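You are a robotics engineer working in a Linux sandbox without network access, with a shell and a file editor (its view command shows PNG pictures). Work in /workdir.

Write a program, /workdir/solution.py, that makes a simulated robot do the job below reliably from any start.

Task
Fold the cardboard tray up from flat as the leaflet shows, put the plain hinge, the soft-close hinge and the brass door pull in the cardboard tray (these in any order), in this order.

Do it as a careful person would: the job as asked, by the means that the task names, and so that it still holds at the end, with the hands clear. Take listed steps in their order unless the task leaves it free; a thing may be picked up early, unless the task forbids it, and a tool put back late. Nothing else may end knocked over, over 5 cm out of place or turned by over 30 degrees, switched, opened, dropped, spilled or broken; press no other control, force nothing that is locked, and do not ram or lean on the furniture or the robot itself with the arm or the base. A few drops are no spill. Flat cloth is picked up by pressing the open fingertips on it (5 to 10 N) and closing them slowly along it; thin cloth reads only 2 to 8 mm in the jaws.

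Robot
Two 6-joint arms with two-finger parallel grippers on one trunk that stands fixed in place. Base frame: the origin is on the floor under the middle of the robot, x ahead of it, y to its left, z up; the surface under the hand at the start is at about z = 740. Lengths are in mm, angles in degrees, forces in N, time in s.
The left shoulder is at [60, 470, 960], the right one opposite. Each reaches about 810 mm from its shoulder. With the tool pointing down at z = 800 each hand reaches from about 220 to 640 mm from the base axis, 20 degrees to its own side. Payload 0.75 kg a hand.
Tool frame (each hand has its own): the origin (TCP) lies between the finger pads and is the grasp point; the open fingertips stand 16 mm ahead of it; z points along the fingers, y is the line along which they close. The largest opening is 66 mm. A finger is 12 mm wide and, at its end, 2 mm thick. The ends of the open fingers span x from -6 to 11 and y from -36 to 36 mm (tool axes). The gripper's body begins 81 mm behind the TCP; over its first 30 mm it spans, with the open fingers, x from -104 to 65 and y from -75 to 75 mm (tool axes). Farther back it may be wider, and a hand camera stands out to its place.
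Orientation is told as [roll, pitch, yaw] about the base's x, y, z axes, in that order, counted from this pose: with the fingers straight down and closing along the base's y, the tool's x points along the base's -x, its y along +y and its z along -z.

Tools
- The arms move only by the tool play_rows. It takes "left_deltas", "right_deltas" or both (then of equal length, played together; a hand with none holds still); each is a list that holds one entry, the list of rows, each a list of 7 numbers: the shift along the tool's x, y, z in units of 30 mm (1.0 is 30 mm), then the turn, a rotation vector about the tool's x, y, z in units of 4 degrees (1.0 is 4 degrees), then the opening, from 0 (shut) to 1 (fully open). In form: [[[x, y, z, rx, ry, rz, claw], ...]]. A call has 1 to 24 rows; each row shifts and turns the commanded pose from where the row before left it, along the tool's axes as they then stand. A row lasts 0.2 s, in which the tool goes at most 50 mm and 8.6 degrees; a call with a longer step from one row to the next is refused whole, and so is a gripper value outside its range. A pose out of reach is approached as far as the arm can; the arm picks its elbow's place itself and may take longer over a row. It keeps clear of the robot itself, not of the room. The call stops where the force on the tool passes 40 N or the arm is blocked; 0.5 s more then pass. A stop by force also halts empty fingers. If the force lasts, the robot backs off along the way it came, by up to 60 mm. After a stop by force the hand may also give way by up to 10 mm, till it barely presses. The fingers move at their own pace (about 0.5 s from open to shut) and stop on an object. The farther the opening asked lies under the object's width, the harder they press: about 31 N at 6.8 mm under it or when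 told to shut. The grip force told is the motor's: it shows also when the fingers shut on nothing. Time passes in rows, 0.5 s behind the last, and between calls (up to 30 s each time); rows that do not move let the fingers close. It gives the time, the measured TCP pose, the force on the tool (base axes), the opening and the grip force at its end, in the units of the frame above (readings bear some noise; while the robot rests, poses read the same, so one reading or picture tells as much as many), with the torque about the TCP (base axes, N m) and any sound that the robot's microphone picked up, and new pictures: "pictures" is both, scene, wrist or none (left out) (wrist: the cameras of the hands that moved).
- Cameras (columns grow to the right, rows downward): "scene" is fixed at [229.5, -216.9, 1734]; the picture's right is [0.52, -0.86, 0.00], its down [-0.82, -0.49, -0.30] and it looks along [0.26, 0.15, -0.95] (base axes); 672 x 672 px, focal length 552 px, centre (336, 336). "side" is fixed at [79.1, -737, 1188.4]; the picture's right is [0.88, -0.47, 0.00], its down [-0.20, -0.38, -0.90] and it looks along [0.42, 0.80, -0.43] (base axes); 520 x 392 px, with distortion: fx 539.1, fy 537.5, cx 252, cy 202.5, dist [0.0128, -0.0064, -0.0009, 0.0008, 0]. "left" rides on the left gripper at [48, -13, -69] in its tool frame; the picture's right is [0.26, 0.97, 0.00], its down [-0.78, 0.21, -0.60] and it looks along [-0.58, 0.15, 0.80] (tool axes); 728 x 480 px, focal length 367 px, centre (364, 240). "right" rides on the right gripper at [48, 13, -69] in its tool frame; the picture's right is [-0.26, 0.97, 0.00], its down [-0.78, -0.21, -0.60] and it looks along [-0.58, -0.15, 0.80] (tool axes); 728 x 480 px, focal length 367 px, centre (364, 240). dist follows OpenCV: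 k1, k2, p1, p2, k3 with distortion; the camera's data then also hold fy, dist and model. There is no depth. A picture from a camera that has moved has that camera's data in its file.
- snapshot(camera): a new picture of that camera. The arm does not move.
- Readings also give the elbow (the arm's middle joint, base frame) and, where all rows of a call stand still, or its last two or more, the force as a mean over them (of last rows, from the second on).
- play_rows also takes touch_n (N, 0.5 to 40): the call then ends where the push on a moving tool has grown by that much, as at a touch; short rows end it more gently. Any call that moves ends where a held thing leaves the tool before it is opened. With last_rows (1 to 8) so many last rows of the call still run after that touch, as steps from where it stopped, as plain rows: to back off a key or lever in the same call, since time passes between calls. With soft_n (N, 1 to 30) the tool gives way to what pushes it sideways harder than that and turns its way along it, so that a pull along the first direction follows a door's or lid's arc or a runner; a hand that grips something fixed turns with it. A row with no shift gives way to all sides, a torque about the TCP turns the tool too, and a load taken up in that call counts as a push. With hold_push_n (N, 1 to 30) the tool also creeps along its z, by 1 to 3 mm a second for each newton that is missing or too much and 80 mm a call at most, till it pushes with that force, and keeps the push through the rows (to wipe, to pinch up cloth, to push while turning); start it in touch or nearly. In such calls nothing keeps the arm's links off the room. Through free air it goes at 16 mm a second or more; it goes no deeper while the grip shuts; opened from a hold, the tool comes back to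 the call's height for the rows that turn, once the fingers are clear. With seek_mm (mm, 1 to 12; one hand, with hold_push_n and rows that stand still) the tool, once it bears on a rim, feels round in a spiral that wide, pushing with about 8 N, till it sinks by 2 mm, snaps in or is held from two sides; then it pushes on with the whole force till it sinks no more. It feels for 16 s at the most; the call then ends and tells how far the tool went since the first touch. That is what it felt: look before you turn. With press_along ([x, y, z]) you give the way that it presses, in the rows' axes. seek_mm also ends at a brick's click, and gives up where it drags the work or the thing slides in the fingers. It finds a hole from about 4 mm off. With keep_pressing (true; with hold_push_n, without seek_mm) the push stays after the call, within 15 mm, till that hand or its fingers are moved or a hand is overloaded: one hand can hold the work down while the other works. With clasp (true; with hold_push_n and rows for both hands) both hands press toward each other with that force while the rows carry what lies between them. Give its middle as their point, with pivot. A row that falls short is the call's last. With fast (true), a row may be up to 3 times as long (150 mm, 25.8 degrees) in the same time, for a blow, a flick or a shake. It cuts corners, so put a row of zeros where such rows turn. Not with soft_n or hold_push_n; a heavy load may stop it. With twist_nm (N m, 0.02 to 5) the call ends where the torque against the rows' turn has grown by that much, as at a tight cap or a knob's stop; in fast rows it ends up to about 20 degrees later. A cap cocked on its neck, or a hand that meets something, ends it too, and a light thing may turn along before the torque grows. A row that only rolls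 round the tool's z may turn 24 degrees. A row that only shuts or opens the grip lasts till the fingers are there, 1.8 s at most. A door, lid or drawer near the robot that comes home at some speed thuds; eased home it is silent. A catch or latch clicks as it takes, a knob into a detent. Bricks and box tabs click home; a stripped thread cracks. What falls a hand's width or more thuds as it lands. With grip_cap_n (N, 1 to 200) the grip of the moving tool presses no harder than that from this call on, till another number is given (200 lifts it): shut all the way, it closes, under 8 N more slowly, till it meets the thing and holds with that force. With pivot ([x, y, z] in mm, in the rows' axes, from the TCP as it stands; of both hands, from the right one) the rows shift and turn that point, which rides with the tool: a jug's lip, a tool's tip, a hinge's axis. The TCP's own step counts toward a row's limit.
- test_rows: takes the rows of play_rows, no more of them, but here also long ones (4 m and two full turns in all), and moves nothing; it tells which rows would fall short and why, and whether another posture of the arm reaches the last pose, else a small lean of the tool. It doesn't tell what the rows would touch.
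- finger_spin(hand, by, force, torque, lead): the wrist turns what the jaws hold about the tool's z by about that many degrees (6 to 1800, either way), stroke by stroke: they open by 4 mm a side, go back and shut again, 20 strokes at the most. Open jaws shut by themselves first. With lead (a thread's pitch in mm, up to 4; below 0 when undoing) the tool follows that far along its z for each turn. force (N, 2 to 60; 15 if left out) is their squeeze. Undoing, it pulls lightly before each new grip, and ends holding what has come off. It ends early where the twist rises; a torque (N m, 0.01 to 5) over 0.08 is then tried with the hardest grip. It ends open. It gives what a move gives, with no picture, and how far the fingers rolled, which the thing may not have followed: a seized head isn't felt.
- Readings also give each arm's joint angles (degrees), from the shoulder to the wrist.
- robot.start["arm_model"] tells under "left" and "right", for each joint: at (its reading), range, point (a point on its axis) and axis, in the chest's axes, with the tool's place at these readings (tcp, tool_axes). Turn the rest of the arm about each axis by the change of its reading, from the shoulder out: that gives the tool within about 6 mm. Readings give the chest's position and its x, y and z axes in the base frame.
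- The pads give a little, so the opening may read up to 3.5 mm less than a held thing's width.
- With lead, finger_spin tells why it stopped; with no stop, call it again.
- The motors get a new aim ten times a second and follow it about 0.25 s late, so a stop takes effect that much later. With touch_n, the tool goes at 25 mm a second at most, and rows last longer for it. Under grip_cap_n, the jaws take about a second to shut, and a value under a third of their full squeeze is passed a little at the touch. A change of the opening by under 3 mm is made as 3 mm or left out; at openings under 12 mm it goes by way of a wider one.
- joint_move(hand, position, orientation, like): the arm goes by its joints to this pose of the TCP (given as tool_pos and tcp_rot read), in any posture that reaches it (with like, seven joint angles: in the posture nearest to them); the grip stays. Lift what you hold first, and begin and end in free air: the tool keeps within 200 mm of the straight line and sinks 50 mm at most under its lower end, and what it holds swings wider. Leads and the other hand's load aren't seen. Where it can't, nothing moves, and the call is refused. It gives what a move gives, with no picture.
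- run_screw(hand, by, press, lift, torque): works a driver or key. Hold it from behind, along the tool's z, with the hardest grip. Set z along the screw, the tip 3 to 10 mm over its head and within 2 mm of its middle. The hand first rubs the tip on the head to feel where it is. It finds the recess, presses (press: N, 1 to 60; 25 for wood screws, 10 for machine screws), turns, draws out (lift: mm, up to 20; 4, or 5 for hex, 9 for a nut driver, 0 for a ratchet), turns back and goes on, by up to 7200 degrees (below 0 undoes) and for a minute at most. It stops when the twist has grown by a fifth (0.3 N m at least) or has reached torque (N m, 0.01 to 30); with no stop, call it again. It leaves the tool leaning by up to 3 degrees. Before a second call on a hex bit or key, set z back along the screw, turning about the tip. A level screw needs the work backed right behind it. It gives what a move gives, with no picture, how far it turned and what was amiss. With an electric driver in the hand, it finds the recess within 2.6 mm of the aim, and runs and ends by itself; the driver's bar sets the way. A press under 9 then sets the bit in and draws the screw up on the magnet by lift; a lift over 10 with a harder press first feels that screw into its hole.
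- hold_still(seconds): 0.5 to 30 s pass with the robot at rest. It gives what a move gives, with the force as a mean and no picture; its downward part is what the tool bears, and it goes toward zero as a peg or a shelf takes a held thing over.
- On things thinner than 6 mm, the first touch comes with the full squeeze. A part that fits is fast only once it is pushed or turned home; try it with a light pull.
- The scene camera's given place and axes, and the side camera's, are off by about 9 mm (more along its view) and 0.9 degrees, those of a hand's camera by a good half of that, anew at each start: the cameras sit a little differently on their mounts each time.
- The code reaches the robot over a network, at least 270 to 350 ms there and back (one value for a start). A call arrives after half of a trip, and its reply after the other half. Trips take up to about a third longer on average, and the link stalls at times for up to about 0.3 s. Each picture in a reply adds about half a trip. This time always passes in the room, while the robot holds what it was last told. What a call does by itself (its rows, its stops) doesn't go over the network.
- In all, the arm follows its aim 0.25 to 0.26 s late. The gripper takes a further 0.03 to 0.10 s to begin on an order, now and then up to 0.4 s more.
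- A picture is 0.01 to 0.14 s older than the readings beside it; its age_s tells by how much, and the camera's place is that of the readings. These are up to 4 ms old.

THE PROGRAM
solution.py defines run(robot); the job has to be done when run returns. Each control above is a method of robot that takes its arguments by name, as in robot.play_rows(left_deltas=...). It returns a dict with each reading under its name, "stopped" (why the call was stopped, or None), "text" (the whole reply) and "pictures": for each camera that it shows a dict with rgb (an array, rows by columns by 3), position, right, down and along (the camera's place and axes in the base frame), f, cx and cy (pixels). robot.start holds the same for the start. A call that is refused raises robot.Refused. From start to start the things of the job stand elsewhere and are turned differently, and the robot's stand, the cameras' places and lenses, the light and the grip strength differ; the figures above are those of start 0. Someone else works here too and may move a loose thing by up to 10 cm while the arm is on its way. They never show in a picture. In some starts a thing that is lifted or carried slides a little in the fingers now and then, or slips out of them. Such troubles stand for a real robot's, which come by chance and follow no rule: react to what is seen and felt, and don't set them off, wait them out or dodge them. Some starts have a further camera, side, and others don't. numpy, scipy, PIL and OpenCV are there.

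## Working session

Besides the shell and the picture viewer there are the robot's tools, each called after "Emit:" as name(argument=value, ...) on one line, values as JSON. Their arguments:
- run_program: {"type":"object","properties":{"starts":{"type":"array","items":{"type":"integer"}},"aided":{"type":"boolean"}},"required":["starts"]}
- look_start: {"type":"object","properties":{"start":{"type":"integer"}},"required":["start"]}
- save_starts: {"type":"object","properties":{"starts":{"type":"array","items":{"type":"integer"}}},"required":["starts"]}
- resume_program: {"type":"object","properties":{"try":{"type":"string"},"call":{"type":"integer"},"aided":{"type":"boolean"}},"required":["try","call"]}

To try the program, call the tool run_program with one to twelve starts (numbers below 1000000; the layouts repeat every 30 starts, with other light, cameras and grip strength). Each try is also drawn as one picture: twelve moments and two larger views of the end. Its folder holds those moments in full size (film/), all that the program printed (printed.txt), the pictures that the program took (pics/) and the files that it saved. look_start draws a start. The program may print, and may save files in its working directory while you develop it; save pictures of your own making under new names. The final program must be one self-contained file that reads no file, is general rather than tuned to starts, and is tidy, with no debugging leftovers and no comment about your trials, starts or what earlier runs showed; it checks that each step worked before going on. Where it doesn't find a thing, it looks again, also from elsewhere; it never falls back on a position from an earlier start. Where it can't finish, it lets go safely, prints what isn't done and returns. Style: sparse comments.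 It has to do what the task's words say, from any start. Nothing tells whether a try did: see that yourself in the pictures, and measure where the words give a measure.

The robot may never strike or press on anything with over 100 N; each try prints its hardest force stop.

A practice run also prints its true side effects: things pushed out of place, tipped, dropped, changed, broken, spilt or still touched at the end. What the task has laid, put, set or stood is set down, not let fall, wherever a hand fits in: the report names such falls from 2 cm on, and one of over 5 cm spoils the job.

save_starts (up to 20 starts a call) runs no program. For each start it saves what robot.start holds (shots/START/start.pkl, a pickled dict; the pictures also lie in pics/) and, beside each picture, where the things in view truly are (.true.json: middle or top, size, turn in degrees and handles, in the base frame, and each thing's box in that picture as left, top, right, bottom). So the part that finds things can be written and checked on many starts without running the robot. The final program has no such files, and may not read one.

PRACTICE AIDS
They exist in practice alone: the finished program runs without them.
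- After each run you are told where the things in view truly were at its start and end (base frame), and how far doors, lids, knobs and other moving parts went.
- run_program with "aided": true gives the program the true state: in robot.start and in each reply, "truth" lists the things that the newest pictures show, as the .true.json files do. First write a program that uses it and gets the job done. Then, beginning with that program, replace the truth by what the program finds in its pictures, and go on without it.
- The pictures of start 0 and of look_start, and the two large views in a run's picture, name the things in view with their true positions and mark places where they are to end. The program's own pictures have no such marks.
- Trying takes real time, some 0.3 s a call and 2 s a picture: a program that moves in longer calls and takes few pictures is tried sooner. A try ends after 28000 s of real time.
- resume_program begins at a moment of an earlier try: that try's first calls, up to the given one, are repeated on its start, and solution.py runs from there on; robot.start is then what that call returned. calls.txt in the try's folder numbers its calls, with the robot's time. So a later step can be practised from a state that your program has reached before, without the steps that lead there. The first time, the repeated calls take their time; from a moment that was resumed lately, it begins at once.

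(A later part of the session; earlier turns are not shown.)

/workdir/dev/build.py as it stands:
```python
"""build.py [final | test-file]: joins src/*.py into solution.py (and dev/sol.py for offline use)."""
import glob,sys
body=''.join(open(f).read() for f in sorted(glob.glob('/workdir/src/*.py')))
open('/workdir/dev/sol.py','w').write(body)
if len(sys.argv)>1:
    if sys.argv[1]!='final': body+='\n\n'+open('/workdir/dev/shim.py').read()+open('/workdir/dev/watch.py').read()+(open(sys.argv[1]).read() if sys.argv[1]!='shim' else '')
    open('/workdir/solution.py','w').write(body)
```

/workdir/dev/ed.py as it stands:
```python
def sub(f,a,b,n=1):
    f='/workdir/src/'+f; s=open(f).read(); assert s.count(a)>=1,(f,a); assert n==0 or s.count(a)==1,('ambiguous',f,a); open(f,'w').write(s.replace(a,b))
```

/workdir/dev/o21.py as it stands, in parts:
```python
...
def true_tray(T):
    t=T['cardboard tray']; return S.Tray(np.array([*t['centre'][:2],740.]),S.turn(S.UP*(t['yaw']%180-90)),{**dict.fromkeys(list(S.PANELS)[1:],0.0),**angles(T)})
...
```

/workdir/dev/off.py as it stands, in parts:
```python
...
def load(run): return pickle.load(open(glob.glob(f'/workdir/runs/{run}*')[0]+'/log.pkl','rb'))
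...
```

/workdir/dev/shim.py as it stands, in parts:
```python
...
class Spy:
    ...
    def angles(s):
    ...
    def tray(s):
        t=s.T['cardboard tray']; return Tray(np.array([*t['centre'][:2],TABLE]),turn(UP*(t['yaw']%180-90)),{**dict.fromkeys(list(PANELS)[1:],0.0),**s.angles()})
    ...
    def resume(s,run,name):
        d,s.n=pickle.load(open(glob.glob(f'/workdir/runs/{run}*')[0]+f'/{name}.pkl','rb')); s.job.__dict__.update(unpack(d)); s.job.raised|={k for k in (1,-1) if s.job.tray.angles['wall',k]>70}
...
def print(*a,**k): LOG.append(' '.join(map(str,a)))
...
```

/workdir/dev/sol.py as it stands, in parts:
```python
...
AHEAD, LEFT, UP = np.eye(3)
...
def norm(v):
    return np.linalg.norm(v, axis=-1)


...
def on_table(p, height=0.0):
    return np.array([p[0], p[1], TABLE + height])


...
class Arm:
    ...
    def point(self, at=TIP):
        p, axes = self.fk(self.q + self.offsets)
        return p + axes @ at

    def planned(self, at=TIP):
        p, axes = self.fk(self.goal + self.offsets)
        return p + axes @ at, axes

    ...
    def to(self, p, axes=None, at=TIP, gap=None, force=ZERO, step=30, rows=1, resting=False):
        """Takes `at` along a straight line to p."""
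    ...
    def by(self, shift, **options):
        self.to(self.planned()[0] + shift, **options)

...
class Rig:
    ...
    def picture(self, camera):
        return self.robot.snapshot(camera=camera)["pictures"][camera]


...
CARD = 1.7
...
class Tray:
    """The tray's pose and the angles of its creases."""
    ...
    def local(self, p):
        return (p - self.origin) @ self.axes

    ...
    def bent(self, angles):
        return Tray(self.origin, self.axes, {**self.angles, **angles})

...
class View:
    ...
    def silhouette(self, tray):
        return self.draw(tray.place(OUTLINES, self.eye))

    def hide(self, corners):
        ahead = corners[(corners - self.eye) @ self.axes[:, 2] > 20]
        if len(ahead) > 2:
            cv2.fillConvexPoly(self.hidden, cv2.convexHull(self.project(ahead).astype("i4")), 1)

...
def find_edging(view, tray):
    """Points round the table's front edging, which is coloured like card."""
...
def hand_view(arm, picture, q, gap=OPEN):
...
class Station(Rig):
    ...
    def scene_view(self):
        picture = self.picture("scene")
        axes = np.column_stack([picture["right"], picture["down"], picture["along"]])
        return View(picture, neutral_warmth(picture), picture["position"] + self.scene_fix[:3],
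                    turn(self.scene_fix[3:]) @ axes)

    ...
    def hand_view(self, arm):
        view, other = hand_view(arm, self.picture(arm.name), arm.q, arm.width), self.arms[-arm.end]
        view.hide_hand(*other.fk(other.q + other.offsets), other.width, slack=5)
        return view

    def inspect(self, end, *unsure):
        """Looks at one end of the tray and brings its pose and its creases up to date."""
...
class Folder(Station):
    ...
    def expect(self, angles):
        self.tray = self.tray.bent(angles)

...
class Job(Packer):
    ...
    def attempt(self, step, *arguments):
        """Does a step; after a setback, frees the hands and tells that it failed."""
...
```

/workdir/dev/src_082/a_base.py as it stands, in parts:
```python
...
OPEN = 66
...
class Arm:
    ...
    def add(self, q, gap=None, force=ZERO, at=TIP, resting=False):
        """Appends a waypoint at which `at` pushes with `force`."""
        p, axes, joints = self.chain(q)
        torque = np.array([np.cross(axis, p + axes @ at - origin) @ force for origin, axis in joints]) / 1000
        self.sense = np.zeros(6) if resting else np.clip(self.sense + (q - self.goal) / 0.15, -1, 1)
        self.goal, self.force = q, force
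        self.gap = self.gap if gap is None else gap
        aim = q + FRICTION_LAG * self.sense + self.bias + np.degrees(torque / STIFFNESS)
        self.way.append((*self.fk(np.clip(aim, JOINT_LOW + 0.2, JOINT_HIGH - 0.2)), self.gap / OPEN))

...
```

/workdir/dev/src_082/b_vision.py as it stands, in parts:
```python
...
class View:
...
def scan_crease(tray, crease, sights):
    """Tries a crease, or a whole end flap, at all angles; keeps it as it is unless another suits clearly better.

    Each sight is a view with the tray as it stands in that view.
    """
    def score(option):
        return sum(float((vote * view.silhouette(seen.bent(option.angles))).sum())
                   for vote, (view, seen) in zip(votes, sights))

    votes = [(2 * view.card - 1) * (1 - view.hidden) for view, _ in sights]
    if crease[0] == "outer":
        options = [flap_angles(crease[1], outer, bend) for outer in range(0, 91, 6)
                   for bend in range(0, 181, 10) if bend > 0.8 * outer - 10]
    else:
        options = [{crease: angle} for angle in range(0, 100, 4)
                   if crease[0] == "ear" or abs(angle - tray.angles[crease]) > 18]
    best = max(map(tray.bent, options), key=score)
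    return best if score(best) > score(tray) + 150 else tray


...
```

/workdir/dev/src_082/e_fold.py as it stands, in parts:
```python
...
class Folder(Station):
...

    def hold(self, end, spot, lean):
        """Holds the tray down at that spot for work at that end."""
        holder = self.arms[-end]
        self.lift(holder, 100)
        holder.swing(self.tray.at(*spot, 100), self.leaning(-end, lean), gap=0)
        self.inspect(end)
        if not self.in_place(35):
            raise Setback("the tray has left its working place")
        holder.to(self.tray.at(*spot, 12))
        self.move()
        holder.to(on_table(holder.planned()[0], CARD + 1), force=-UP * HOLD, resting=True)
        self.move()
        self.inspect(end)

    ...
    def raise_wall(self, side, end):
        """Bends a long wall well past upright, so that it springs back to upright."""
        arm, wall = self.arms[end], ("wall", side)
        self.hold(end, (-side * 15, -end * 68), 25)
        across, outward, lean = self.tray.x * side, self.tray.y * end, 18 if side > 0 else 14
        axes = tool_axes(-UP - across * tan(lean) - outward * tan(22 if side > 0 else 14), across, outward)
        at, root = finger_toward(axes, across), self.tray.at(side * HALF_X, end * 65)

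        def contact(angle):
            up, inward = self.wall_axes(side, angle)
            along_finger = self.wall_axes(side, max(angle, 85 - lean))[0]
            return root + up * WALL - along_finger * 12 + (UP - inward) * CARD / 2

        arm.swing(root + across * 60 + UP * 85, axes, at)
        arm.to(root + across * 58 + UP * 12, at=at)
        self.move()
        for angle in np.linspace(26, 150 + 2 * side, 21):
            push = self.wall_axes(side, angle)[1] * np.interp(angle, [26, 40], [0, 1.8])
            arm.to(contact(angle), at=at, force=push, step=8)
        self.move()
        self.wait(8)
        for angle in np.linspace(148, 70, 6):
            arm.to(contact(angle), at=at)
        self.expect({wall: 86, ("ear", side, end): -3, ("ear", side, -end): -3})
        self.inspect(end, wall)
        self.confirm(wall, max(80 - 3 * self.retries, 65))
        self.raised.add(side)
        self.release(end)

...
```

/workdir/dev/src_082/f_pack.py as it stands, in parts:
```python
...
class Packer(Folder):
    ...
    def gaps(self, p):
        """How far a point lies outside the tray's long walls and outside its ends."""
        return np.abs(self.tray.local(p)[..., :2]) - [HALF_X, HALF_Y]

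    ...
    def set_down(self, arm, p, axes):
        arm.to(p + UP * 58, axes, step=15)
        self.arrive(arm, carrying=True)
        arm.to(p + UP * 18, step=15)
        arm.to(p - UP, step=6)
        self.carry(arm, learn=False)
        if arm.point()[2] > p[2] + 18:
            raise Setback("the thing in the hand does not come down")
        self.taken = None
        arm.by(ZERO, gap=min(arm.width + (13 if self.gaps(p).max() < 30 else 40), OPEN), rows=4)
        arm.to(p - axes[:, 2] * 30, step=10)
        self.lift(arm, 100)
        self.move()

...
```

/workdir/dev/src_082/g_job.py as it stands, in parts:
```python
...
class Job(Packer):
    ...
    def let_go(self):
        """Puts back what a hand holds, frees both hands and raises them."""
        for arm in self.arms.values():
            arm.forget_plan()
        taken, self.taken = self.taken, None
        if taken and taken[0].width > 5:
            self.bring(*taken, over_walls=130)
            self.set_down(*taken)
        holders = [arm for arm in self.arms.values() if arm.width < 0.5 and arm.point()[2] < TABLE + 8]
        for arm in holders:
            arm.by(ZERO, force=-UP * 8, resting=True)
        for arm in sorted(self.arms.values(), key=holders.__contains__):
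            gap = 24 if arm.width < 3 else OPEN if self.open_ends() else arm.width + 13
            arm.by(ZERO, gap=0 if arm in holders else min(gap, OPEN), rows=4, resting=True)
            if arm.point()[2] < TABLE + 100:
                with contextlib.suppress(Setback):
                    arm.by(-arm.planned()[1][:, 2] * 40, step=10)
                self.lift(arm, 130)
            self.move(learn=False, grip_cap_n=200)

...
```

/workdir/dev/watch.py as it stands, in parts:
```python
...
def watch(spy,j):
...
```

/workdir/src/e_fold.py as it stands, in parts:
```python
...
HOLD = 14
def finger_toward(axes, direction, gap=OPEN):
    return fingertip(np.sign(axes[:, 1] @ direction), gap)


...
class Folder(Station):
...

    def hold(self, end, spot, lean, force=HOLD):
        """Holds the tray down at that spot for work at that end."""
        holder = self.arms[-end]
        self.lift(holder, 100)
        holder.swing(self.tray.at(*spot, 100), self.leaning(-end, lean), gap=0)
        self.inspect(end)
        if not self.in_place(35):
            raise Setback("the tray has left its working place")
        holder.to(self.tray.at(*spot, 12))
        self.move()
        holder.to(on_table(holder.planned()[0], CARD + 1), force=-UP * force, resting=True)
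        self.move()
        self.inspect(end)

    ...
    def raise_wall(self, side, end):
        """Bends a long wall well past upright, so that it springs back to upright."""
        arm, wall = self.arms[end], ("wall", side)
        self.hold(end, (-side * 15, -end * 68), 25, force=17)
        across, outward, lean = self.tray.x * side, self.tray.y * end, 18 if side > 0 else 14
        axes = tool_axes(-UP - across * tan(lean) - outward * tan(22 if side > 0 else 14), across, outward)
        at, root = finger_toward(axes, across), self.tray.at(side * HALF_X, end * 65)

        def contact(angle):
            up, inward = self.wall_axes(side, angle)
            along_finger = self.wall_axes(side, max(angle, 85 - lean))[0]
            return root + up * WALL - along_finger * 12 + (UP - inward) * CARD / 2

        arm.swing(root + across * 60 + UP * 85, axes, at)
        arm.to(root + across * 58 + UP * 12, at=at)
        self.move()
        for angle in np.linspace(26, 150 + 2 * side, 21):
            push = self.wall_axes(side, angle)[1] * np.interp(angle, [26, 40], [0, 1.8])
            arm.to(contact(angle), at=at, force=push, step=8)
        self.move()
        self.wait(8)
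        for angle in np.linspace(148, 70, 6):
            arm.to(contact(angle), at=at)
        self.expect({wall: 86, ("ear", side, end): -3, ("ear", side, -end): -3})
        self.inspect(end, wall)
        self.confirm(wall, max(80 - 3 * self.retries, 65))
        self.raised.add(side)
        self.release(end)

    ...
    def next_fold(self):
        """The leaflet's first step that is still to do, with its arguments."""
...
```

```bash
cd /workdir/runs; cat 088*/log.txt | cut -c1-200
```

```text
* 139 {'l': array([ 6. , -5.6, -2.4]), 'r': array([-6.4, -6.2,  2.1])} [array([ -0.7, 201.5, 116.4]), array([ 16.5, -68.2, 100.3])]
look+1 140 s0.93 [ 0.4  5.6 -0.7] -0.2 w-27/0 w+22/21 e-+17/18
* 141 {'l': array([ 8. , -6. , -3.2]), 'r': array([2. , 1.1, 3.1])} [array([  2. , 202.4, 116.3]), array([ 15.8, -68.3,  11.4])]
* 142 {'l': array([ 7.7, -4.6, -2.9]), 'r': array([ 0. ,  1. , 21.5])} [array([  1.9, 202.6, 116.5]), array([ 14.5, -72.8,   1.9])]
* 142 {'l': array([ 7.7, -4.6, -2.9]), 'r': array([ 0. ,  1. , 21.5])} [array([  1.9, 202.6, 116.5]), array([ 14.5, -72.8,   1.9])]
look+1 143 s0.77 [ 0.1  5.5 -0.7] -0.1 w-27/26 w+23/21 e-+17/18
* 144 {'l': array([-0.5, -1. ,  2.4]), 'r': array([ 0.5,  0.6, 20.6])} [array([-97.5,  65.9,  24.3]), array([ 14.1, -72.9,   1.9])]
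* 145 {'l': array([-10.9,   5.7,   7. ]), 'r': array([ 0.9, -1.7, 17.5])} [array([-12.8,  57.3,  31.1]), array([ 22.4, -77.7,   2.1])]
* 147 {'l': array([ 0.4, -0.7, -3.7]), 'r': array([ 1.4, -1.3, 18.6])} [array([  1.2, 199.7, 112.9]), array([ 22.9, -77.7,   1.9])]
look+1 148 s0.71 [-1.2  4.8 -1.4] -0.2 w-57/58 w+18/21 e-+-3/19
raise_wall: the wall crease stands at only 57 degrees
* 149 {'l': array([ 4.2, -2.8,  0.4]), 'r': array([-0.8,  0.2,  6. ])} [array([-41.9, 199.4, 112.9]), array([ 13.3, -73.5,   1.3])]
* 150 {'l': array([ 3.4, -2.2, -0.6]), 'r': array([ 0.9,  0.9, -5.3])} [array([-42.1, 199.3, 112.8]), array([ 13.4, -87.8, 128.2])]
== m150 raise_wall(-1, 1) False
* [420.  -5. 740.] -14.999999999999998 {'l': array([ 3.4, -2.2, -0.6]), 'r': array([ 0.9,  0.9, -5.3])}
* 151 {'l': array([-7.9,  5.3, -0.6]), 'r': array([-5.9, -5.5,  2.2])} [array([ -0.1, 197.4, 114.4]), array([ 13.5, -66.4, 103.1])]
look+1 152 s0.72 [-1.2  6.6 -1.6] 0.1 w-59/58 w+20/21 e-+-3/19
* 153 {'l': array([-6.9,  5. , -0.7]), 'r': array([1.3, 1.3, 2. ])} [array([  1. , 200.1, 114.8]), array([ 13.1, -69.5,  13.6])]
* 154 {'l': array([-6.3,  3.5,  0.3]), 'r': array([-5. , -5. , 24.1])} [array([  1.2, 200.1, 114.8]), array([ 12. , -73.4,   1.1])]
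* 154 {'l': array([-6.3,  3.5,  0.3]), 'r': array([-5. , -5. , 24.1])} [array([  1.2, 200.1, 114.8]), array([ 12. , -73.4,   1.1])]
look+1 155 s0.62 [-1.   5.2 -1. ] -0.1 w-57/58 w+22/21 e-+-3/19
* 156 {'l': array([-1.3, -0.1,  2.8]), 'r': array([-5.5, -4. , 24.2])} [array([-97.3,  67.7,  19.8]), array([ 13.2, -74.5,   1.6])]
* 157 {'l': array([-11.3,  10.2,   7.5]), 'r': array([-3.9, -3.2, 21.6])} [array([-5.7, 66.6, 32.9]), array([ 14. , -74. ,   1.4])]
* 159 {'l': array([-8.3,  5.1,  0.6]), 'r': array([-3.8, -3. , 23.2])} [array([  0.6, 200.2, 115. ]), array([ 14.4, -73.6,   1.4])]
look+1 160 s0.56 [-3.5  5.7 -1.2] -0.8 w-86/87 w+22/21 e-+-4/-3
* 161 {'l': array([-7.1,  3.7, -0.1]), 'r': array([ 0.5,  0.8, -6.1])} [array([ -3.8, 199.1, 115. ]), array([ 13.7, -74.3,  78.1])]
* 162 {'l': array([-5.4,  3.9,  0.5]), 'r': array([ 5.1,  5.5, -4.2])} [array([ -3.2, 199. , 114.9]), array([   0.1, -201. ,  115.5])]
== m162 raise_wall(-1, 1) True
* [422.  -5. 740.] -14.999999999999998 {'l': array([-5.4,  3.9,  0.5]), 'r': array([ 5.1,  5.5, -4.2])}
```

```bash
cd /workdir/dev; sed -i 's/25, force=17)/25, force=14)/' ../src/e_fold.py; cat > x12.py <<'E'
def test(spy):
    j=spy.job=Job(spy); spy.resume('086_start149','m171'); watch(spy,j)
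    mv=j.move; import cv2
    side,end=1,-1; a=j.arms[end]
    def move(**k):
        way=a.way
        if not(len(way)>=21 and a.force.any()): return mv(**k)
        print(len(way))
        cs=[0,8,11,13,15,17,19,len(way)]
        for i,n in zip(cs,cs[1:]):
            a.way=way[i:n]
            try: mv(**{**k,'learn':False})
            finally:
                for c in ('left','right','scene'): cv2.imwrite(f'v{n}{c}.png',j.picture(c)['rgb'][...,::-1])
                A=spy.angles(); t=spy.tray(); f=finger_toward(a.planned()[1],j.tray.x*side)
                print('  *',n,'w',A['wall',side],'e',A['ear',side,end],A['ear',side,-end],'f',t.local(a.point(f)),'h',j.tray.local(j.arms[-end].point()),t.origin[:2],round(t.yaw),spy.F)
    j.move=move
    j.attempt(*j.next_fold())
E
python3 build.py x12.py
```

```text
(no output)
```

Emit:
resume_program(try="086_start149", call=171, aided=true)

```text
start 149: the program ran to its end; ended at 506 s after 39 calls; force stops 0; side effects: none; picture: runs/089_start149/film.png
truly, at the start (base frame, mm): cardboard tray middle [422.0, 7.0, 741.0], turned -76.0 degrees; plain hinge middle [464.0, -287.0, 750.0], turned 74.0 degrees; cardboard tray inside top [426.0, 8.0, 742.0], turned -76.0 degrees; soft-close hinge middle [575.0, -320.0, 754.0], turned 84.0 degrees; brass door pull middle [360.0, 385.0, 754.0], turned 105.0 degrees; cardboard tray left front ear middle [297.0, 116.0, 741.0], turned to 0.0 degrees (shut 90.0, open 0.0); cardboard tray left outer wall middle [391.0, 136.0, 741.0], turned to 0.0 degrees (shut 90.0, open 0.0); cardboard tray left wall top middle [384.0, 163.0, 741.0], turned to 0.0 degrees (shut 90.0, open 0.0); cardboard tray left inner wall middle [378.0, 190.0, 741.0],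 turned to 0.0 degrees (shut 90.0, open 0.0); cardboard tray front wall middle [328.0, -16.0, 741.0], turned to 0.0 degrees (shut 90.0, open 0.0); cardboard tray left back ear middle [483.0, 161.0, 741.0], turned to 0.0 degrees (shut 90.0, open 0.0); cardboard tray right front ear middle [361.0, -146.0, 741.0], turned to 0.0 degrees (shut 90.0, open 0.0); cardboard tray back wall middle [517.0, 30.0, 741.0], turned to 0.0 degrees (shut 90.0, open 0.0); cardboard tray right outer wall middle [454.0, -121.0, 741.0], turned to 0.0 degrees (shut 90.0, open 0.0); cardboard tray right wall top middle [460.0, -148.0, 741.0], turned to 0.0 degrees (shut 90.0, open 0.0); cardboard tray right inner wall middle [467.0, -175.0, 741.0], turned to 0.0 degrees (shut 90.0, open 0.0)
truly, at the end (base frame, mm): cardboard tray middle [409.0, -1.0, 741.0], turned -98.0 degrees; plain hinge middle [464.0, -394.0, 750.0], turned 73.0 degrees; cardboard tray inside top [413.0, -2.0, 742.0], turned -98.0 degrees; soft-close hinge middle [546.0, -434.0, 754.0], turned 85.0 degrees; brass door pull middle [360.0, 385.0, 754.0], turned 105.0 degrees; cardboard tray right inner wall middle [382.0, -187.0, 741.0], turned to 0.1 degrees (shut 90.0, open 0.0); cardboard tray right wall top middle [386.0, -160.0, 741.0], turned to -0.1 degrees (shut 90.0, open 0.0); cardboard tray right back ear middle [458.0, -144.0, 766.0], turned to 9.8 degrees (shut 90.0, open 0.0); cardboard tray left front ear middle [355.0, 143.0, 765.0], turned to -2.1 degrees (shut 90.0, open 0.0); cardboard tray right outer wall middle [390.0, -132.0, 741.0], turned to 0.0 degrees (shut 90.0, open 0.0); cardboard tray left outer wall middle [427.0, 130.0, 741.0], turned to 0.4 degrees (shut 90.0, open 0.0); cardboard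 tray right front ear middle [313.0, -124.0, 765.0], turned to -8.9 degrees (shut 90.0, open 0.0); cardboard tray left back ear middle [502.0, 122.0, 765.0], turned to -1.2 degrees (shut 90.0, open 0.0); cardboard tray left wall top middle [431.0, 158.0, 741.0], turned to 0.4 degrees (shut 90.0, open 0.0); cardboard tray front wall middle [337.0, 9.0, 767.0], turned to 87.1 degrees (shut 90.0, open 0.0); cardboard tray left inner wall middle [435.0, 185.0, 742.0], turned to 0.4 degrees (shut 90.0, open 0.0)
truly, parts that move: cardboard tray left front ear turns from 90 (shut) to 0 (open) degrees: 0 at the start, -23.7 to 44.5 on the way, -2.1 at the end; cardboard tray left outer wall turns from 90 (shut) to 0 (open) degrees: 0 at the start, -0.1 to 0.8 on the way, 0.4 at the end; cardboard tray left wall top turns from 90 (shut) to 0 (open) degrees: 0 at the start, -0.2 to 0.8 on the way, 0.4 at the end; cardboard tray left inner wall turns from 90 (shut) to 0 (open) degrees: 0 at the start, 0 to 0.4 on the way, 0.4 at the end; cardboard tray front wall turns from 90 (shut) to 0 (open) degrees: 0 at the start, 0 to 147.2 on the way, 87.1 at the end; cardboard tray left back ear turns from 90 (shut) to 0 (open) degrees: 0 at the start, -1.5 to 0.1 on the way, -1.2 at the end; cardboard tray right front ear turns from 90 (shut) to 0 (open) degrees: 0 at the start, -22.9 to 0.1 on the way, -8.9 at the end; cardboard tray back wall turns from 90 (shut) to 0 (open) degrees: 0 at the start, 0 to 138 on the way, 81.5 at the end
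22
raise_wall: the wall crease stands at only 80 degrees
```

```bash
cd /workdir/runs; cat 089*/log.txt | cut -c1-220
```

```text
look-1 173 s0.93 [ 4.  -0.6  0.2] -0.7 w-86/87 w+26/0 e---10/-9 e+-11/12
look-1 176 s0.90 [ 3.8 -0.7  0.2] -0.8 w-85/87 w+26/26 e---10/-9 e+-11/12
22
  * 8 w 63.8 e 12.6 0.1 f [ 85.8 -65.1  32.5] h [-16.6  71.4   3.9] [412.   1.] -6 {'l': array([-4.5,  2.8, 20.7]), 'r': array([15.7,  8.8, -5. ])}
  * 11 w 81.1 e 12.7 0.1 f [ 73.5 -65.6  36.7] h [-16.7  71.1   3.9] [411.   1.] -6 {'l': array([-3.8,  2.3, 19.8]), 'r': array([15.2,  9.4, -6.1])}
  * 13 w 93.5 e 12.9 0.1 f [ 65.8 -63.9  37.7] h [-17.1  70.9   3.9] [411.   0.] -7 {'l': array([-3.3,  2.7, 20.2]), 'r': array([14.3,  7.9, -5.4])}
  * 15 w 97.7 e 12.8 0.1 f [ 63.1 -65.1  37.6] h [-17.5  70.5   4. ] [409.   0.] -7 {'l': array([-3.6,  2.1, 21.2]), 'r': array([15.7,  7.2, -3.2])}
  * 17 w 104.6 e 12.5 0.1 f [ 59.7 -64.2  37.9] h [-17.6  70.4   4.1] [409.   0.] -8 {'l': array([-4.4,  2.8, 22.7]), 'r': array([12.9,  7.9, -1.7])}
  * 19 w 111.2 e 11.7 0.1 f [ 56.  -64.3  37.6] h [-17.4  70.3   4.1] [409.   0.] -8 {'l': array([-4.3,  3.6, 23. ]), 'r': array([11.9,  5.2,  0.8])}
  * 22 w 134.1 e 0.2 -0.5 f [ 46.9 -64.9  27.7] h [-17.7  70.1   3.8] [408.  -1.] -8 {'l': array([-3. ,  2.4, 19.6]), 'r': array([ 2.9, -1.8,  4.5])}
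look-1 208 s0.90 [ 5.  -0.8  0.3] -0.9 w-86/87 w+80/82 e---10/-9 e+-9/10
raise_wall: the wall crease stands at only 80 degrees
== m210 raise_wall(1, -1) False
```

```bash
cd /workdir/dev; python3 - <<'E'
from ed import sub
sub('e_fold.py',"def hold(self, end, spot, lean, force=HOLD):","def hold(self, end, spot, lean):")
sub('e_fold.py',"holder.to(on_table(holder.planned()[0], CARD + 1), force=-UP * force, resting=True)","holder.to(on_table(holder.planned()[0], CARD + 1), force=-UP * HOLD, resting=True)")
sub('e_fold.py',"self.hold(end, (-side * 15, -end * 68), 25, force=14)","self.hold(end, (-side * 15, -end * 68), 25)")
sub('e_fold.py',"""            arm.to(contact(angle), at=at, force=push, step=8)
        self.move()
""","""            arm.to(contact(angle), at=at, force=push, step=8)
        self.move()
        for _ in range(2):
            lag = contact(angle) - arm.point(at)
            if 6 < norm(lag) < 25:
                arm.by(lag * 0.6, force=push, step=2)
                self.move()
""")
E
cat > x12.py <<'E'
def test(spy):
    j=spy.job=Job(spy); spy.resume('086_start149','m171'); watch(spy,j)
    mv=j.move
    side,end=1,-1; a=j.arms[end]
    def move(**k):
        w=len(a.way); mv(**k)
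        if a.force.any() and w:
            j.picture('left');j.picture('right')
            A=spy.angles(); t=spy.tray(); f=finger_toward(a.planned()[1],j.tray.x*side)
            print('  *','w',A['wall',side],'e',A['ear',side,end],A['ear',side,-end],'f',j.tray.local(a.point(f)),j.tray.local(a.planned(f)[0]),'h',j.tray.local(j.arms[-end].point()),t.origin[:2],round(t.yaw),spy.F)
    j.move=move
    j.attempt(*j.next_fold())
E
python3 build.py x12.py
```

```text
(no output)
```

Emit:
resume_program(try="086_start149", call=171, aided=true)

```text
start 149: the program ran to its end; ended at 494 s after 17 calls; force stops 0; side effects: none; picture: runs/090_start149/film.png
truly, at the start (base frame, mm): cardboard tray middle [422.0, 7.0, 741.0], turned -76.0 degrees; plain hinge middle [464.0, -287.0, 750.0], turned 74.0 degrees; cardboard tray inside top [426.0, 8.0, 742.0], turned -76.0 degrees; soft-close hinge middle [575.0, -320.0, 754.0], turned 84.0 degrees; brass door pull middle [360.0, 385.0, 754.0], turned 105.0 degrees; cardboard tray left front ear middle [297.0, 116.0, 741.0], turned to 0.0 degrees (shut 90.0, open 0.0); cardboard tray left outer wall middle [391.0, 136.0, 741.0], turned to 0.0 degrees (shut 90.0, open 0.0); cardboard tray left wall top middle [384.0, 163.0, 741.0], turned to 0.0 degrees (shut 90.0, open 0.0); cardboard tray left inner wall middle [378.0, 190.0, 741.0], turned to 0.0 degrees (shut 90.0, open 0.0); cardboard tray front wall middle [328.0, -16.0, 741.0], turned to 0.0 degrees (shut 90.0, open 0.0); cardboard tray left back ear middle [483.0, 161.0, 741.0], turned to 0.0 degrees (shut 90.0, open 0.0); cardboard tray right front ear middle [361.0, -146.0, 741.0], turned to 0.0 degrees (shut 90.0, open 0.0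); cardboard tray back wall middle [517.0, 30.0, 741.0], turned to 0.0 degrees (shut 90.0, open 0.0); cardboard tray right outer wall middle [454.0, -121.0, 741.0], turned to 0.0 degrees (shut 90.0, open 0.0); cardboard tray right wall top middle [460.0, -148.0, 741.0], turned to 0.0 degrees (shut 90.0, open 0.0); cardboard tray right inner wall middle [467.0, -175.0, 741.0], turned to 0.0 degrees (shut 90.0, open 0.0)
truly, at the end (base frame, mm): cardboard tray middle [408.0, 0.0, 741.0], turned -98.0 degrees; plain hinge middle [464.0, -394.0, 750.0], turned 73.0 degrees; cardboard tray inside top [412.0, -1.0, 742.0], turned -98.0 degrees; soft-close hinge middle [546.0, -434.0, 754.0], turned 85.0 degrees; brass door pull middle [360.0, 385.0, 754.0], turned 105.0 degrees; cardboard tray left inner wall middle [435.0, 186.0, 742.0], turned to 0.4 degrees (shut 90.0, open 0.0); cardboard tray right inner wall middle [381.0, -187.0, 741.0], turned to 0.4 degrees (shut 90.0, open 0.0); cardboard tray left wall top middle [431.0, 158.0, 741.0], turned to -0.2 degrees (shut 90.0, open 0.0); cardboard tray right wall top middle [385.0, -159.0, 741.0], turned to -0.1 degrees (shut 90.0, open 0.0); cardboard tray right back ear middle [462.0, -145.0, 765.0], turned to -3.2 degrees (shut 90.0, open 0.0); cardboard tray left front ear middle [355.0, 144.0, 765.0], turned to -2.1 degrees (shut 90.0, open 0.0); cardboard tray left back ear middle [502.0, 122.0, 765.0], turned to -6.0 degrees (shut 90.0, open 0.0); cardboard tray left outer wall middle [427.0, 130.0, 741.0], turned to 0.4 degrees (shut 90.0, open 0.0); cardboard tray right outer wall middle [389.0, -131.0, 741.0], turned to 0.0 degrees (shut 90.0, open 0.0); cardboard tray right front ear middle [312.0, -123.0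, 765.0], turned to -9.0 degrees (shut 90.0, open 0.0); cardboard tray back wall middle [480.0, -11.0, 767.0], turned to 86.5 degrees (shut 90.0, open 0.0)
truly, parts that move: cardboard tray left front ear turns from 90 (shut) to 0 (open) degrees: 0 at the start, -2.1 to 0 on the way, -2.1 at the end; cardboard tray left outer wall turns from 90 (shut) to 0 (open) degrees: 0 at the start, 0 to 1 on the way, 0.4 at the end; cardboard tray left wall top turns from 90 (shut) to 0 (open) degrees: 0 at the start, -0.2 to 0 on the way, -0.2 at the end; cardboard tray left inner wall turns from 90 (shut) to 0 (open) degrees: 0 at the start, 0 to 0.4 on the way, 0.4 at the end; cardboard tray front wall turns from 90 (shut) to 0 (open) degrees: 0 at the start, 0 to 87.1 on the way, 87 at the end; cardboard tray left back ear turns from 90 (shut) to 0 (open) degrees: 0 at the start, -19.1 to 0.1 on the way, -6 at the end; cardboard tray right front ear turns from 90 (shut) to 0 (open) degrees: 0 at the start, -9 to 0 on the way, -9 at the end; cardboard tray back wall turns from 90 (shut) to 0 (open) degrees: 0 at the start, 0 to 146 on the way, 86.5 at the end
```

```bash
cd /workdir/runs; cat 090*/log.txt | cut -c1-220; cd ../dev; sed -i "s/'086_start149','m171'/'086_start147','m138'/; s/side,end=1,-1; a=j.arms\[end\]/side,end=-1,1; a=j.arms[end]/; s/^    j.attempt(\*j.next_fold())/    j.attempt(*j.next_fold()); side,end=1,-1; a=j.arms[end]; j.attempt(*j.next_fold())/" x12.py; python3 build.py x12.py
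```

```text
look-1 173 s0.66 [ 4.  -0.6  0.1] -0.8 w-86/87 w+25/0 e---10/-9 e+-10/12
look-1 176 s0.96 [ 3.7 -0.7  0.4] -0.7 w-85/87 w+26/26 e---10/-9 e+-11/12
  * w 115.7 e 12.1 -0.2 f [ 51.8 -67.7  34.6] [ 35.5 -65.   20.7] h [-16.4  70.    4.3] [409.  -1.] -8 {'l': array([-1.9,  0.7, 19.9]), 'r': array([10.6,  4.2,  7.7])}
  * w 144.3 e -15.7 -13.2 f [ 38.4 -68.4  23. ] [ 25.6 -63.4  12.3] h [-16.5  69.9   3.8] [408.  -1.] -8 {'l': array([-1.3,  0.7, 20. ]), 'r': array([7.7, 0.1, 8.7])}
look-1 186 s0.92 [ 4.4 -1.9  0.5] -1.1 w-85/87 w+85/87 e---10/-9 e+--4/-3
== m188 raise_wall(1, -1) True
```

Emit:
resume_program(try="086_start147", call=138, aided=true)

```text
start 147: the program ran to its end; ended at 434 s after 31 calls; force stops 0; side effects: none; picture: runs/091_start147/film.png
truly, at the start (base frame, mm): cardboard tray middle [426.0, -88.0, 741.0], turned 105.0 degrees; plain hinge middle [349.0, -348.0, 750.0], turned -56.0 degrees; cardboard tray inside top [422.0, -89.0, 742.0], turned 105.0 degrees; soft-close hinge middle [532.0, -454.0, 754.0], turned 99.0 degrees; brass door pull middle [476.0, 390.0, 754.0], turned 2.0 degrees; cardboard tray right inner wall middle [377.0, 94.0, 741.0], turned to 0.0 degrees (shut 90.0, open 0.0); cardboard tray right wall top middle [384.0, 67.0, 741.0], turned to 0.0 degrees (shut 90.0, open 0.0); cardboard tray right outer wall middle [391.0, 39.0, 741.0], turned to 0.0 degrees (shut 90.0, open 0.0); cardboard tray right back ear middle [298.0, 18.0, 741.0], turned to 0.0 degrees (shut 90.0, open 0.0); cardboard tray right front ear middle [483.0, 67.0, 741.0], turned to 0.0 degrees (shut 90.0, open 0.0); cardboard tray left back ear middle [368.0, -243.0, 741.0], turned to 0.0 degrees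 (shut 90.0, open 0.0); cardboard tray back wall middle [332.0, -113.0, 741.0], turned to 0.0 degrees (shut 90.0, open 0.0); cardboard tray left inner wall middle [475.0, -270.0, 741.0], turned to 0.0 degrees (shut 90.0, open 0.0); cardboard tray left wall top middle [467.0, -243.0, 741.0], turned to 0.0 degrees (shut 90.0, open 0.0); cardboard tray left outer wall middle [460.0, -215.0, 741.0], turned to 0.0 degrees (shut 90.0, open 0.0); cardboard tray front wall middle [519.0, -63.0, 741.0], turned to 0.0 degrees (shut 90.0, open 0.0)
truly, at the end (base frame, mm): cardboard tray middle [425.0, -7.0, 741.0], turned 71.0 degrees; plain hinge middle [383.0, -429.0, 750.0], turned -56.0 degrees; cardboard tray inside top [422.0, -6.0, 742.0], turned 71.0 degrees; soft-close hinge middle [532.0, -454.0, 754.0], turned 99.0 degrees; brass door pull middle [476.0, 390.0, 754.0], turned 2.0 degrees; cardboard tray right inner wall middle [486.0, 171.0, 741.0], turned to 0.2 degrees (shut 90.0, open 0.0); cardboard tray left inner wall middle [365.0, -185.0, 742.0], turned to -0.0 degrees (shut 90.0, open 0.0); cardboard tray right wall top middle [477.0, 145.0, 741.0], turned to -0.1 degrees (shut 90.0, open 0.0); cardboard tray right back ear middle [399.0, 145.0, 765.0], turned to -2.9 degrees (shut 90.0, open 0.0); cardboard tray left wall top middle [374.0, -159.0, 742.0], turned to 1.0 degrees (shut 90.0, open 0.0); cardboard tray right outer wall middle [468.0, 118.0, 741.0], turned to 0.1 degrees (shut 90.0, open 0.0); cardboard tray left outer wall middle [383.0, -132.0, 741.0], turned to 0.6 degrees (shut 90.0, open 0.0); cardboard tray left back ear middle [309.0, -110.0, 765.0], turned to -8.6 degrees (shut 90.0, open 0.0); cardboard tray left front ear middle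 [469.0, -164.0, 755.0], turned to 10.3 degrees (shut 90.0, open 0.0); cardboard tray right front ear middle [558.0, 91.0, 750.0], turned to 0.0 degrees (shut 90.0, open 0.0); cardboard tray back wall middle [357.0, 16.0, 767.0], turned to 87.0 degrees (shut 90.0, open 0.0)
truly, parts that move: cardboard tray right inner wall turns from 90 (shut) to 0 (open) degrees: 0 at the start, 0 to 1.4 on the way, 0.2 at the end; cardboard tray right wall top turns from 90 (shut) to 0 (open) degrees: 0 at the start, -0.1 to 0.6 on the way, -0.1 at the end; cardboard tray right outer wall turns from 90 (shut) to 0 (open) degrees: 0 at the start, -0.1 to 0.2 on the way, 0.1 at the end; cardboard tray right back ear turns from 90 (shut) to 0 (open) degrees: 0 at the start, -24.1 to 18.8 on the way, -2.9 at the end; cardboard tray right front ear turns from 90 (shut) to 0 (open) degrees: 0 at the start, 0 to 0 on the way, 0 at the end; cardboard tray left back ear turns from 90 (shut) to 0 (open) degrees: 0 at the start, -22.4 to 0 on the way, -8.6 at the end; cardboard tray back wall turns from 90 (shut) to 0 (open) degrees: 0 at the start, 0 to 147 on the way, 87 at the end; cardboard tray left inner wall turns from 90 (shut) to 0 (open) degrees: 0 at the start, 0 to 0 on the way, -0 at the end
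raise_wall: the wall crease stands at only 54 degrees
```

```bash
cd /workdir/runs; cat 091*/log.txt | cut -c1-220
```

```text
look+1 140 s0.93 [ 0.4  5.6 -0.7] -0.2 w-27/0 w+22/21 e-+17/18
look+1 143 s0.79 [ 0.2  5.6 -0.7] -0.1 w-27/26 w+23/21 e-+17/18
  * w 94.7 e 18.0 -0.3 f [-42.6  60.4  22.5] [-36.9  65.   23.1] h [ 21.5 -76.9   2. ] [421.  -4.] -16 {'l': array([-10. ,   6.4,   5.7]), 'r': array([ 1.3, -1.7, 14.3])}
  * w 94.4 e 17.9 -0.3 f [-40.9  61.1  21.5] [-33.5  67.8  23.4] h [ 21.9 -76.8   2. ] [423.  -5.] -17 {'l': array([-9.8,  6.8,  3.4]), 'r': array([ 1.6, -1. , 13.5])}
look+1 153 s0.68 [-1.   4.4 -1.6] -0.1 w-54/55 w+18/21 e-+-3/19
raise_wall: the wall crease stands at only 54 degrees
== m155 raise_wall(-1, 1) False
look+1 157 s0.81 [-1.   5.9 -1.8] -0.2 w-56/55 w+19/21 e-+-3/19
  * w 20.8 e 10.1 0.0 f [  15.  -103.3  -12.7] [ 15.1 -97.9 -13.1] h [ -0.  201.  114.2] [424.  -5.] -18 {'l': array([-6.7,  4.5, -0.5]), 'r': array([-4. , -3.5, 16.6])}
look+1 162 s0.56 [-0.7 14.9 -1.3] 0.1 w-51/55 w+20/21 e-+7/19
look+1 167 s0.72 [-1.3  5.1 -1.2] -0.3 w-85/87 w+22/21 e-+-3/-3
== m169 raise_wall(-1, 1) True
```

```bash
cd /workdir/runs; grep -n "look\|==" 086_start147/log.txt | sed -n 1,16p | cut -c1-200; echo; for r in 086_* 082_*; do grep -h -B1 "== m.* start_wall.*True" $r/log.txt | grep look | sed 's/.*\] //' | tr '\n' '|' | cut -c1-200; echo; done
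```

```text
3:== m40 calibrate() True
13:== m63 make_room() True
14:look+1 65 s0.99 [-0.7  4.5 -0.5] -0.4 
15:look+1 68 s0.99 [-0.9  4.7 -0.7] -0.3 
16:look+1 76 s0.99 [ 0.3  4.6 -0.7] -0.1 e-+11/12
17:look+1 84 s0.98 [ 0.2  4.6 -1.1] -0.1 e-+26/28
18:look+1 94 s0.96 [ 0.   5.6 -1.1] 0.1 w-56/28 e-+20/28
19:look+1 98 s0.94 [ 0.4  6.5 -1. ] 0.1 w-47/27 e-+13/18
20:== m100 start_wall(-1, 1) True
21:look-1 102 s0.92 [0.3 2.7 0.3] -0.1 w-38/27
22:look-1 105 s0.93 [0.7 2.7 0.8] -0.1 w-36/27
23:look-1 113 s0.93 [2.7 3.6 0.2] -1.0 w-35/26 e+-11/12
24:look-1 121 s0.89 [1.8 3.9 0.4] -1.0 w-36/26 e+-28/30
25:look-1 132 s0.93 [1.1 2.6 0. ] -0.5 w-35/26 w+27/28 e+-29/30
26:look-1 136 s0.92 [ 0.6  2.  -0.3] -0.3 w-36/26 w+21/21 e+-8/10
27:== m138 start_wall(1, -1) True

0.3 w-22/21 e-+6/8|0.4 w-21/21 w+19/20 e+-9/10|

-0.5 w-21/20 e-+7/8|-0.2 w-21/20 w+25/26 e+-10/11|

0.7 w-21/21 e-+7/8|1.1 w-22/21 w+20/20 e+-7/8|

0.1 w-47/27 e-+13/18|-0.3 w-36/26 w+21/21 e+-8/10|-0.7 w-52/52 w+23/21 e-+8/9 e++6/0 t+-4/0 i+6/1|

-0.5 w-22/20 e-+6/8|0.2 w-22/20 w+28/26 e+-11/12|

-1.1 w-22/21 e-+6/7|-0.7 w-22/21 w+27/26 e+-10/12|

0.4 w-25/22 e-+6/7|-0.1 w-25/22 w+19/20 e+-5/7|

0.8 w-22/20 e-+6/7|0.7 w-23/21 w+48/26 e---2/0 e+-9/15 t--3/0 i-3/-0|

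0.7 w-22/20 e-+6/7|0.1 w-22/21 w+19/20 e+-7/8|

0.1 w-21/20 e-+6/8|0.3 w-20/20 w+19/20 e+-6/7|

-0.2 w-23/20 e-+6/8|-0.4 w-22/20 w+20/20 e---2/0 e+-6/8|

0.6 w-22/20 e-+6/8|-0.3 w-21/21 w+19/20 e+-6/7|
```

```bash
cd /workdir/dev; cat off.py; cat o31.py
```

```text
"""Replays logged pictures offline."""
import pickle,cv2,glob,numpy as np,sol as S
np.set_printoptions(precision=1,suppress=True,linewidth=200)
def load(run): return pickle.load(open(glob.glob(f'/workdir/runs/{run}*')[0]+'/log.pkl','rb'))
def pic(l): p=dict(l['pic']); p['rgb']=cv2.imdecode(p['png'],1); return p
def job(l,cls=None,widths=(66,66)):
    j=object.__new__(cls or S.Folder); j.arms={}
    for e,w in zip((1,-1),widths):
        a=j.arms[e]=object.__new__(S.Arm); a.end=e; a.name='left' if e>0 else 'right'; a.shoulder=np.array([60,470*e,960.])
        a.offsets,a.mount,a.neutral=l['cal'][e]; a.q=a.goal=l['q'][e]; a.width=a.gap=l.get('w',{}).get(e,w)
    j.tray=S.Tray(*l['tray']); j.scene_fix=l['fix']; j.picture=lambda c:pic(l); j.ready=j.move=j.stow=lambda *a,**k:None
    return j
def overlay(view,tray=None,polys=()):
    im=np.clip(view.rgb,0,255).astype('u1')[...,::-1].copy(); im[view.hidden>0]//=2
    for p in (tray.place(S.OUTLINES,view.eye) if tray else polys): cv2.polylines(im,[np.round(view.project(p)*8).astype('i4')],True,(0,255,0),1,cv2.LINE_AA,3)
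    return im
def sheet(ims,cols=2,k=1,out='/workdir/dev/a.png'):
    ims=[cv2.resize(i,None,fx=k,fy=k,interpolation=cv2.INTER_AREA if k<1 else cv2.INTER_CUBIC) for i in ims]; h,w=np.max([i.shape[:2] for i in ims],0)
    ims=[np.pad(i,((0,h-i.shape[0]),(0,w-i.shape[1]),(0,0))) for i in ims]
    while len(ims)%cols: ims.append(ims[0]*0)
    cv2.imwrite(out,np.vstack([np.hstack(ims[i:i+cols]) for i in range(0,len(ims),cols)]))
"""Joint scan of a flap from both review pictures."""
import sys; from off import *; from o21 import true_tray
for r in sys.argv[1:]:
    L=load(r); k=0
    for i,l in enumerate(L[:-2]):
        if not(isinstance(l['tag'],tuple) and l['tag'][0]==1 and len(l['tag'][1])>4): continue
        s=[s for s in L if s['cam']=='scene' and s['n']<l['n']][-1]; edging=S.find_edging(job(s).scene_view(),S.Tray(*s['tray']))
        sights=[]
        for m,nxt,end in ((l,L[i+1],1),(L[i+1],L[i+2],-1)):
            j=job(m); v=j.hand_view(j.arms[end]); v.hide(edging); sights.append((v,S.Tray(*nxt['tray']),(2*v.card-1)*(1-v.hidden)))
        t=true_tray(L[i+1]['T']); A=sights[1][1].angles
        for end in (1,-1):
            if t.angles['outer',end]<5: continue
            opts=[(o,b) for o in range(0,91,6) for b in range(0,181,10) if b>0.8*o-10]
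            sc=np.array([[float((vo*v.silhouette(tr.bent({**A,**S.flap_angles(end,*o)}))).sum()) for v,tr,vo in sights] for o in opts])
            near=sc[:,0 if end>0 else 1]; tot=sc.sum(1); hi=np.array([b>85 for o,b in opts])
            print(r[-3:],l['n'],end,f"true {t.angles['outer',end]:.0f},{t.bend(end):.0f} belief {A['outer',end]:.0f},{A['top',end]+A['inner',end]:.0f} near",opts[near.argmax()],'joint',opts[tot.argmax()],'hi-lo',round(near[hi].max()-near[~hi].max()),round(tot[hi].max()-tot[~hi].max()))
        k+=1
        if k>7: break
```

```bash
cd /workdir/dev; cat > o41.py <<'E'
"""Gain of the wall scan's best option over the belief."""
import sys; from off import *; from o21 import true_tray
for r in sys.argv[1:]:
    L=load(r)
    for i,l in enumerate(L[:-1]):
        if not(isinstance(l['tag'],tuple) and l['tag'][0] in (1,-1)): continue
        end,un=l['tag']; walls=[c for c in un if c[0]=='wall']
        if not walls: continue
        s=[s for s in L if s['cam']=='scene' and s['n']<l['n']][-1]; edging=S.find_edging(job(s).scene_view(),S.Tray(*s['tray']))
        j=job(l); v=j.hand_view(j.arms[end]); v.hide(edging); vo=(2*v.card-1)*(1-v.hidden); t=true_tray(l['T'])
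        for c in walls:
            b=j.tray.angles[c]; sc=lambda a:float((vo*v.silhouette(j.tray.bent({c:a}))).sum())
            o=[a for a in range(0,100,4) if abs(a-b)>18]; g=np.array([sc(a) for a in o])-sc(b)
            if g.max()>-100 or abs(b-t.angles[c])>12: print(r[-3:],l['n'],end,c,f'belief {b:.0f} true {t.angles[c]:.0f} best {o[g.argmax()]} gain {g.max():.0f}')
E
python3 o41.py 086_start14{2,3,5,7,8,9} 082_start1{27,29,30,34,38,39} 072_start136 2>&1 | tail -60
```

```text
142 101 1 ('wall', -1) belief 28 true 28 best 48 gain 66
142 140 -1 ('wall', 1) belief 28 true 27 best 56 gain 553
142 144 -1 ('wall', 1) belief 20 true 20 best 40 gain 62
143 85 1 ('wall', -1) belief 28 true 28 best 48 gain -4
143 123 -1 ('wall', 1) belief 28 true 27 best 48 gain 436
143 127 -1 ('wall', 1) belief 20 true 26 best 40 gain 124
145 129 -1 ('wall', 1) belief 28 true 27 best 52 gain -17
147 94 1 ('wall', -1) belief 28 true 28 best 52 gain 477
147 98 1 ('wall', -1) belief 20 true 27 best 48 gain 951
147 132 -1 ('wall', 1) belief 28 true 28 best 48 gain 62
147 136 -1 ('wall', 1) belief 20 true 21 best 40 gain -75
147 148 1 ('wall', -1) belief 86 true 55 best 64 gain -890
147 154 1 ('wall', -1) belief 54 true 55 best 88 gain 999
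147 154 1 ('wall', 1) belief 18 true 21 best 44 gain 44
147 156 -1 ('wall', -1) belief 85 true 55 best 60 gain 1135
147 168 1 ('wall', -1) belief 54 true 55 best 76 gain 816
147 179 1 ('wall', -1) belief 20 true 52 best 52 gain 1876
147 294 -1 ('wall', -1) belief 92 true 88 best 72 gain 556
147 314 1 ('wall', -1) belief 92 true 88 best 72 gain -39
148 153 -1 ('wall', 1) belief 28 true 28 best 48 gain 639
148 157 -1 ('wall', 1) belief 20 true 26 best 40 gain 462
149 153 -1 ('wall', 1) belief 28 true 27 best 56 gain 333
149 157 -1 ('wall', 1) belief 20 true 26 best 44 gain 304
127 169 -1 ('wall', 1) belief 28 true 28 best 60 gain 367
129 142 -1 ('wall', 1) belief 28 true 27 best 56 gain 671
129 146 -1 ('wall', 1) belief 20 true 26 best 44 gain 391
129 170 -1 ('wall', 1) belief 86 true 71 best 64 gain 20
134 104 1 ('wall', -1) belief 28 true 28 best 48 gain 0
134 134 -1 ('wall', 1) belief 28 true 28 best 52 gain 26
138 157 -1 ('wall', 1) belief 28 true 28 best 48 gain 7
136 93 1 ('wall', -1) belief 28 true 28 best 48 gain 0
136 123 -1 ('wall', 1) belief 28 true 28 best 52 gain 495
136 127 -1 ('wall', 1) belief 20 true 26 best 40 gain 98
```

```bash
cd /workdir/dev; python3 - <<'E'
from ed import sub
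sub('b_vision.py',"""    return best if score(best) > score(tray) + 150 else tray
""","""    return best if score(best) > score(tray) + (1000 if crease[0] == "wall" else 150) else tray
""")
E
cat > o42.py <<'E'
"""Would a wall that stayed flat be noticed?"""
import sys; from off import *; from o21 import true_tray
for r in sys.argv[1:]:
    L=load(r); out=[]
    for i,l in enumerate(L[:-1]):
        if not(isinstance(l['tag'],tuple) and l['tag'][0] in (1,-1)): continue
        end,un=l['tag']
        if len(un)!=1 or un[0][0]!='ear': continue
        s=[s for s in L if s['cam']=='scene' and s['n']<l['n']][-1]
        j=job(l); j.edging=S.find_edging(job(s).scene_view(),S.Tray(*s['tray'])); t=true_tray(l['T']); ear=un[0]; wall=('wall',ear[1])
        j.expect({wall:28,ear:20})
        try: j.inspect(end,wall,ear); out.append(f"w{j.tray.angles[wall]:.0f}/{t.angles[wall]:.0f} e{j.tray.angles[ear]:.0f}/{t.angles[ear]:.0f}")
        except S.Setback as e: out.append('X')
    print(r,out)
E
python3 build.py; python3 o42.py 086_start14{2,3,5,7,8,9} 082_start1{27,29,30}
```

```text
086_start142 ['w1/1 e18/20', 'w-0/0 e8/9', 'w67/0 e32/29']
086_start143 ['w27/0 e12/20', 'w0/0 e11/12', 'w0/0 e27/28']
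086_start145 ['w0/0 e19/21', 'w-0/0 e17/18']
086_start147 ['w27/0 e3/12', 'w28/0 e22/28', 'w-1/0 e11/12', 'w68/0 e36/30']
086_start148 ['w1/0 e19/20', 'w1/0 e7/8', 'w-0/0 e27/28']
086_start149 ['w-1/0 e17/18', 'w-1/0 e7/8', 'w70/0 e25/30']
082_start127 ['w-1/0 e17/18', 'w-1/0 e10/12']
082_start129 ['w1/0 e11/13', 'w-0/0 e9/10', 'w68/0 e27/28']
082_start130 ['w28/0 e4/12', 'w-1/0 e18/20']
```

```bash
cd /workdir/dev; python3 - <<'E'
from ed import sub
sub('a_base.py',"self.gap = self.gap if gap is None else gap","self.gap = self.gap if gap is None else min(gap, OPEN)")
sub('f_pack.py',"gap=min(arm.width + (13 if self.gaps(p).max() < 30 else 40), OPEN), rows=4)","gap=arm.width + (13 if self.gaps(p).max() < 30 else 40), rows=4)")
sub('g_job.py',"gap=0 if arm in holders else min(gap, OPEN), rows=4","gap=0 if arm in holders else gap, rows=4")
E
python3 build.py final; cd ..; awk 'length>120' solution.py | head; python3 -m pyflakes solution.py 2>&1 | head; wc solution.py; cp -r src dev/src_092
```

```text
python3.13: No module named pyflakes
 1684  9458 77577 solution.py
```

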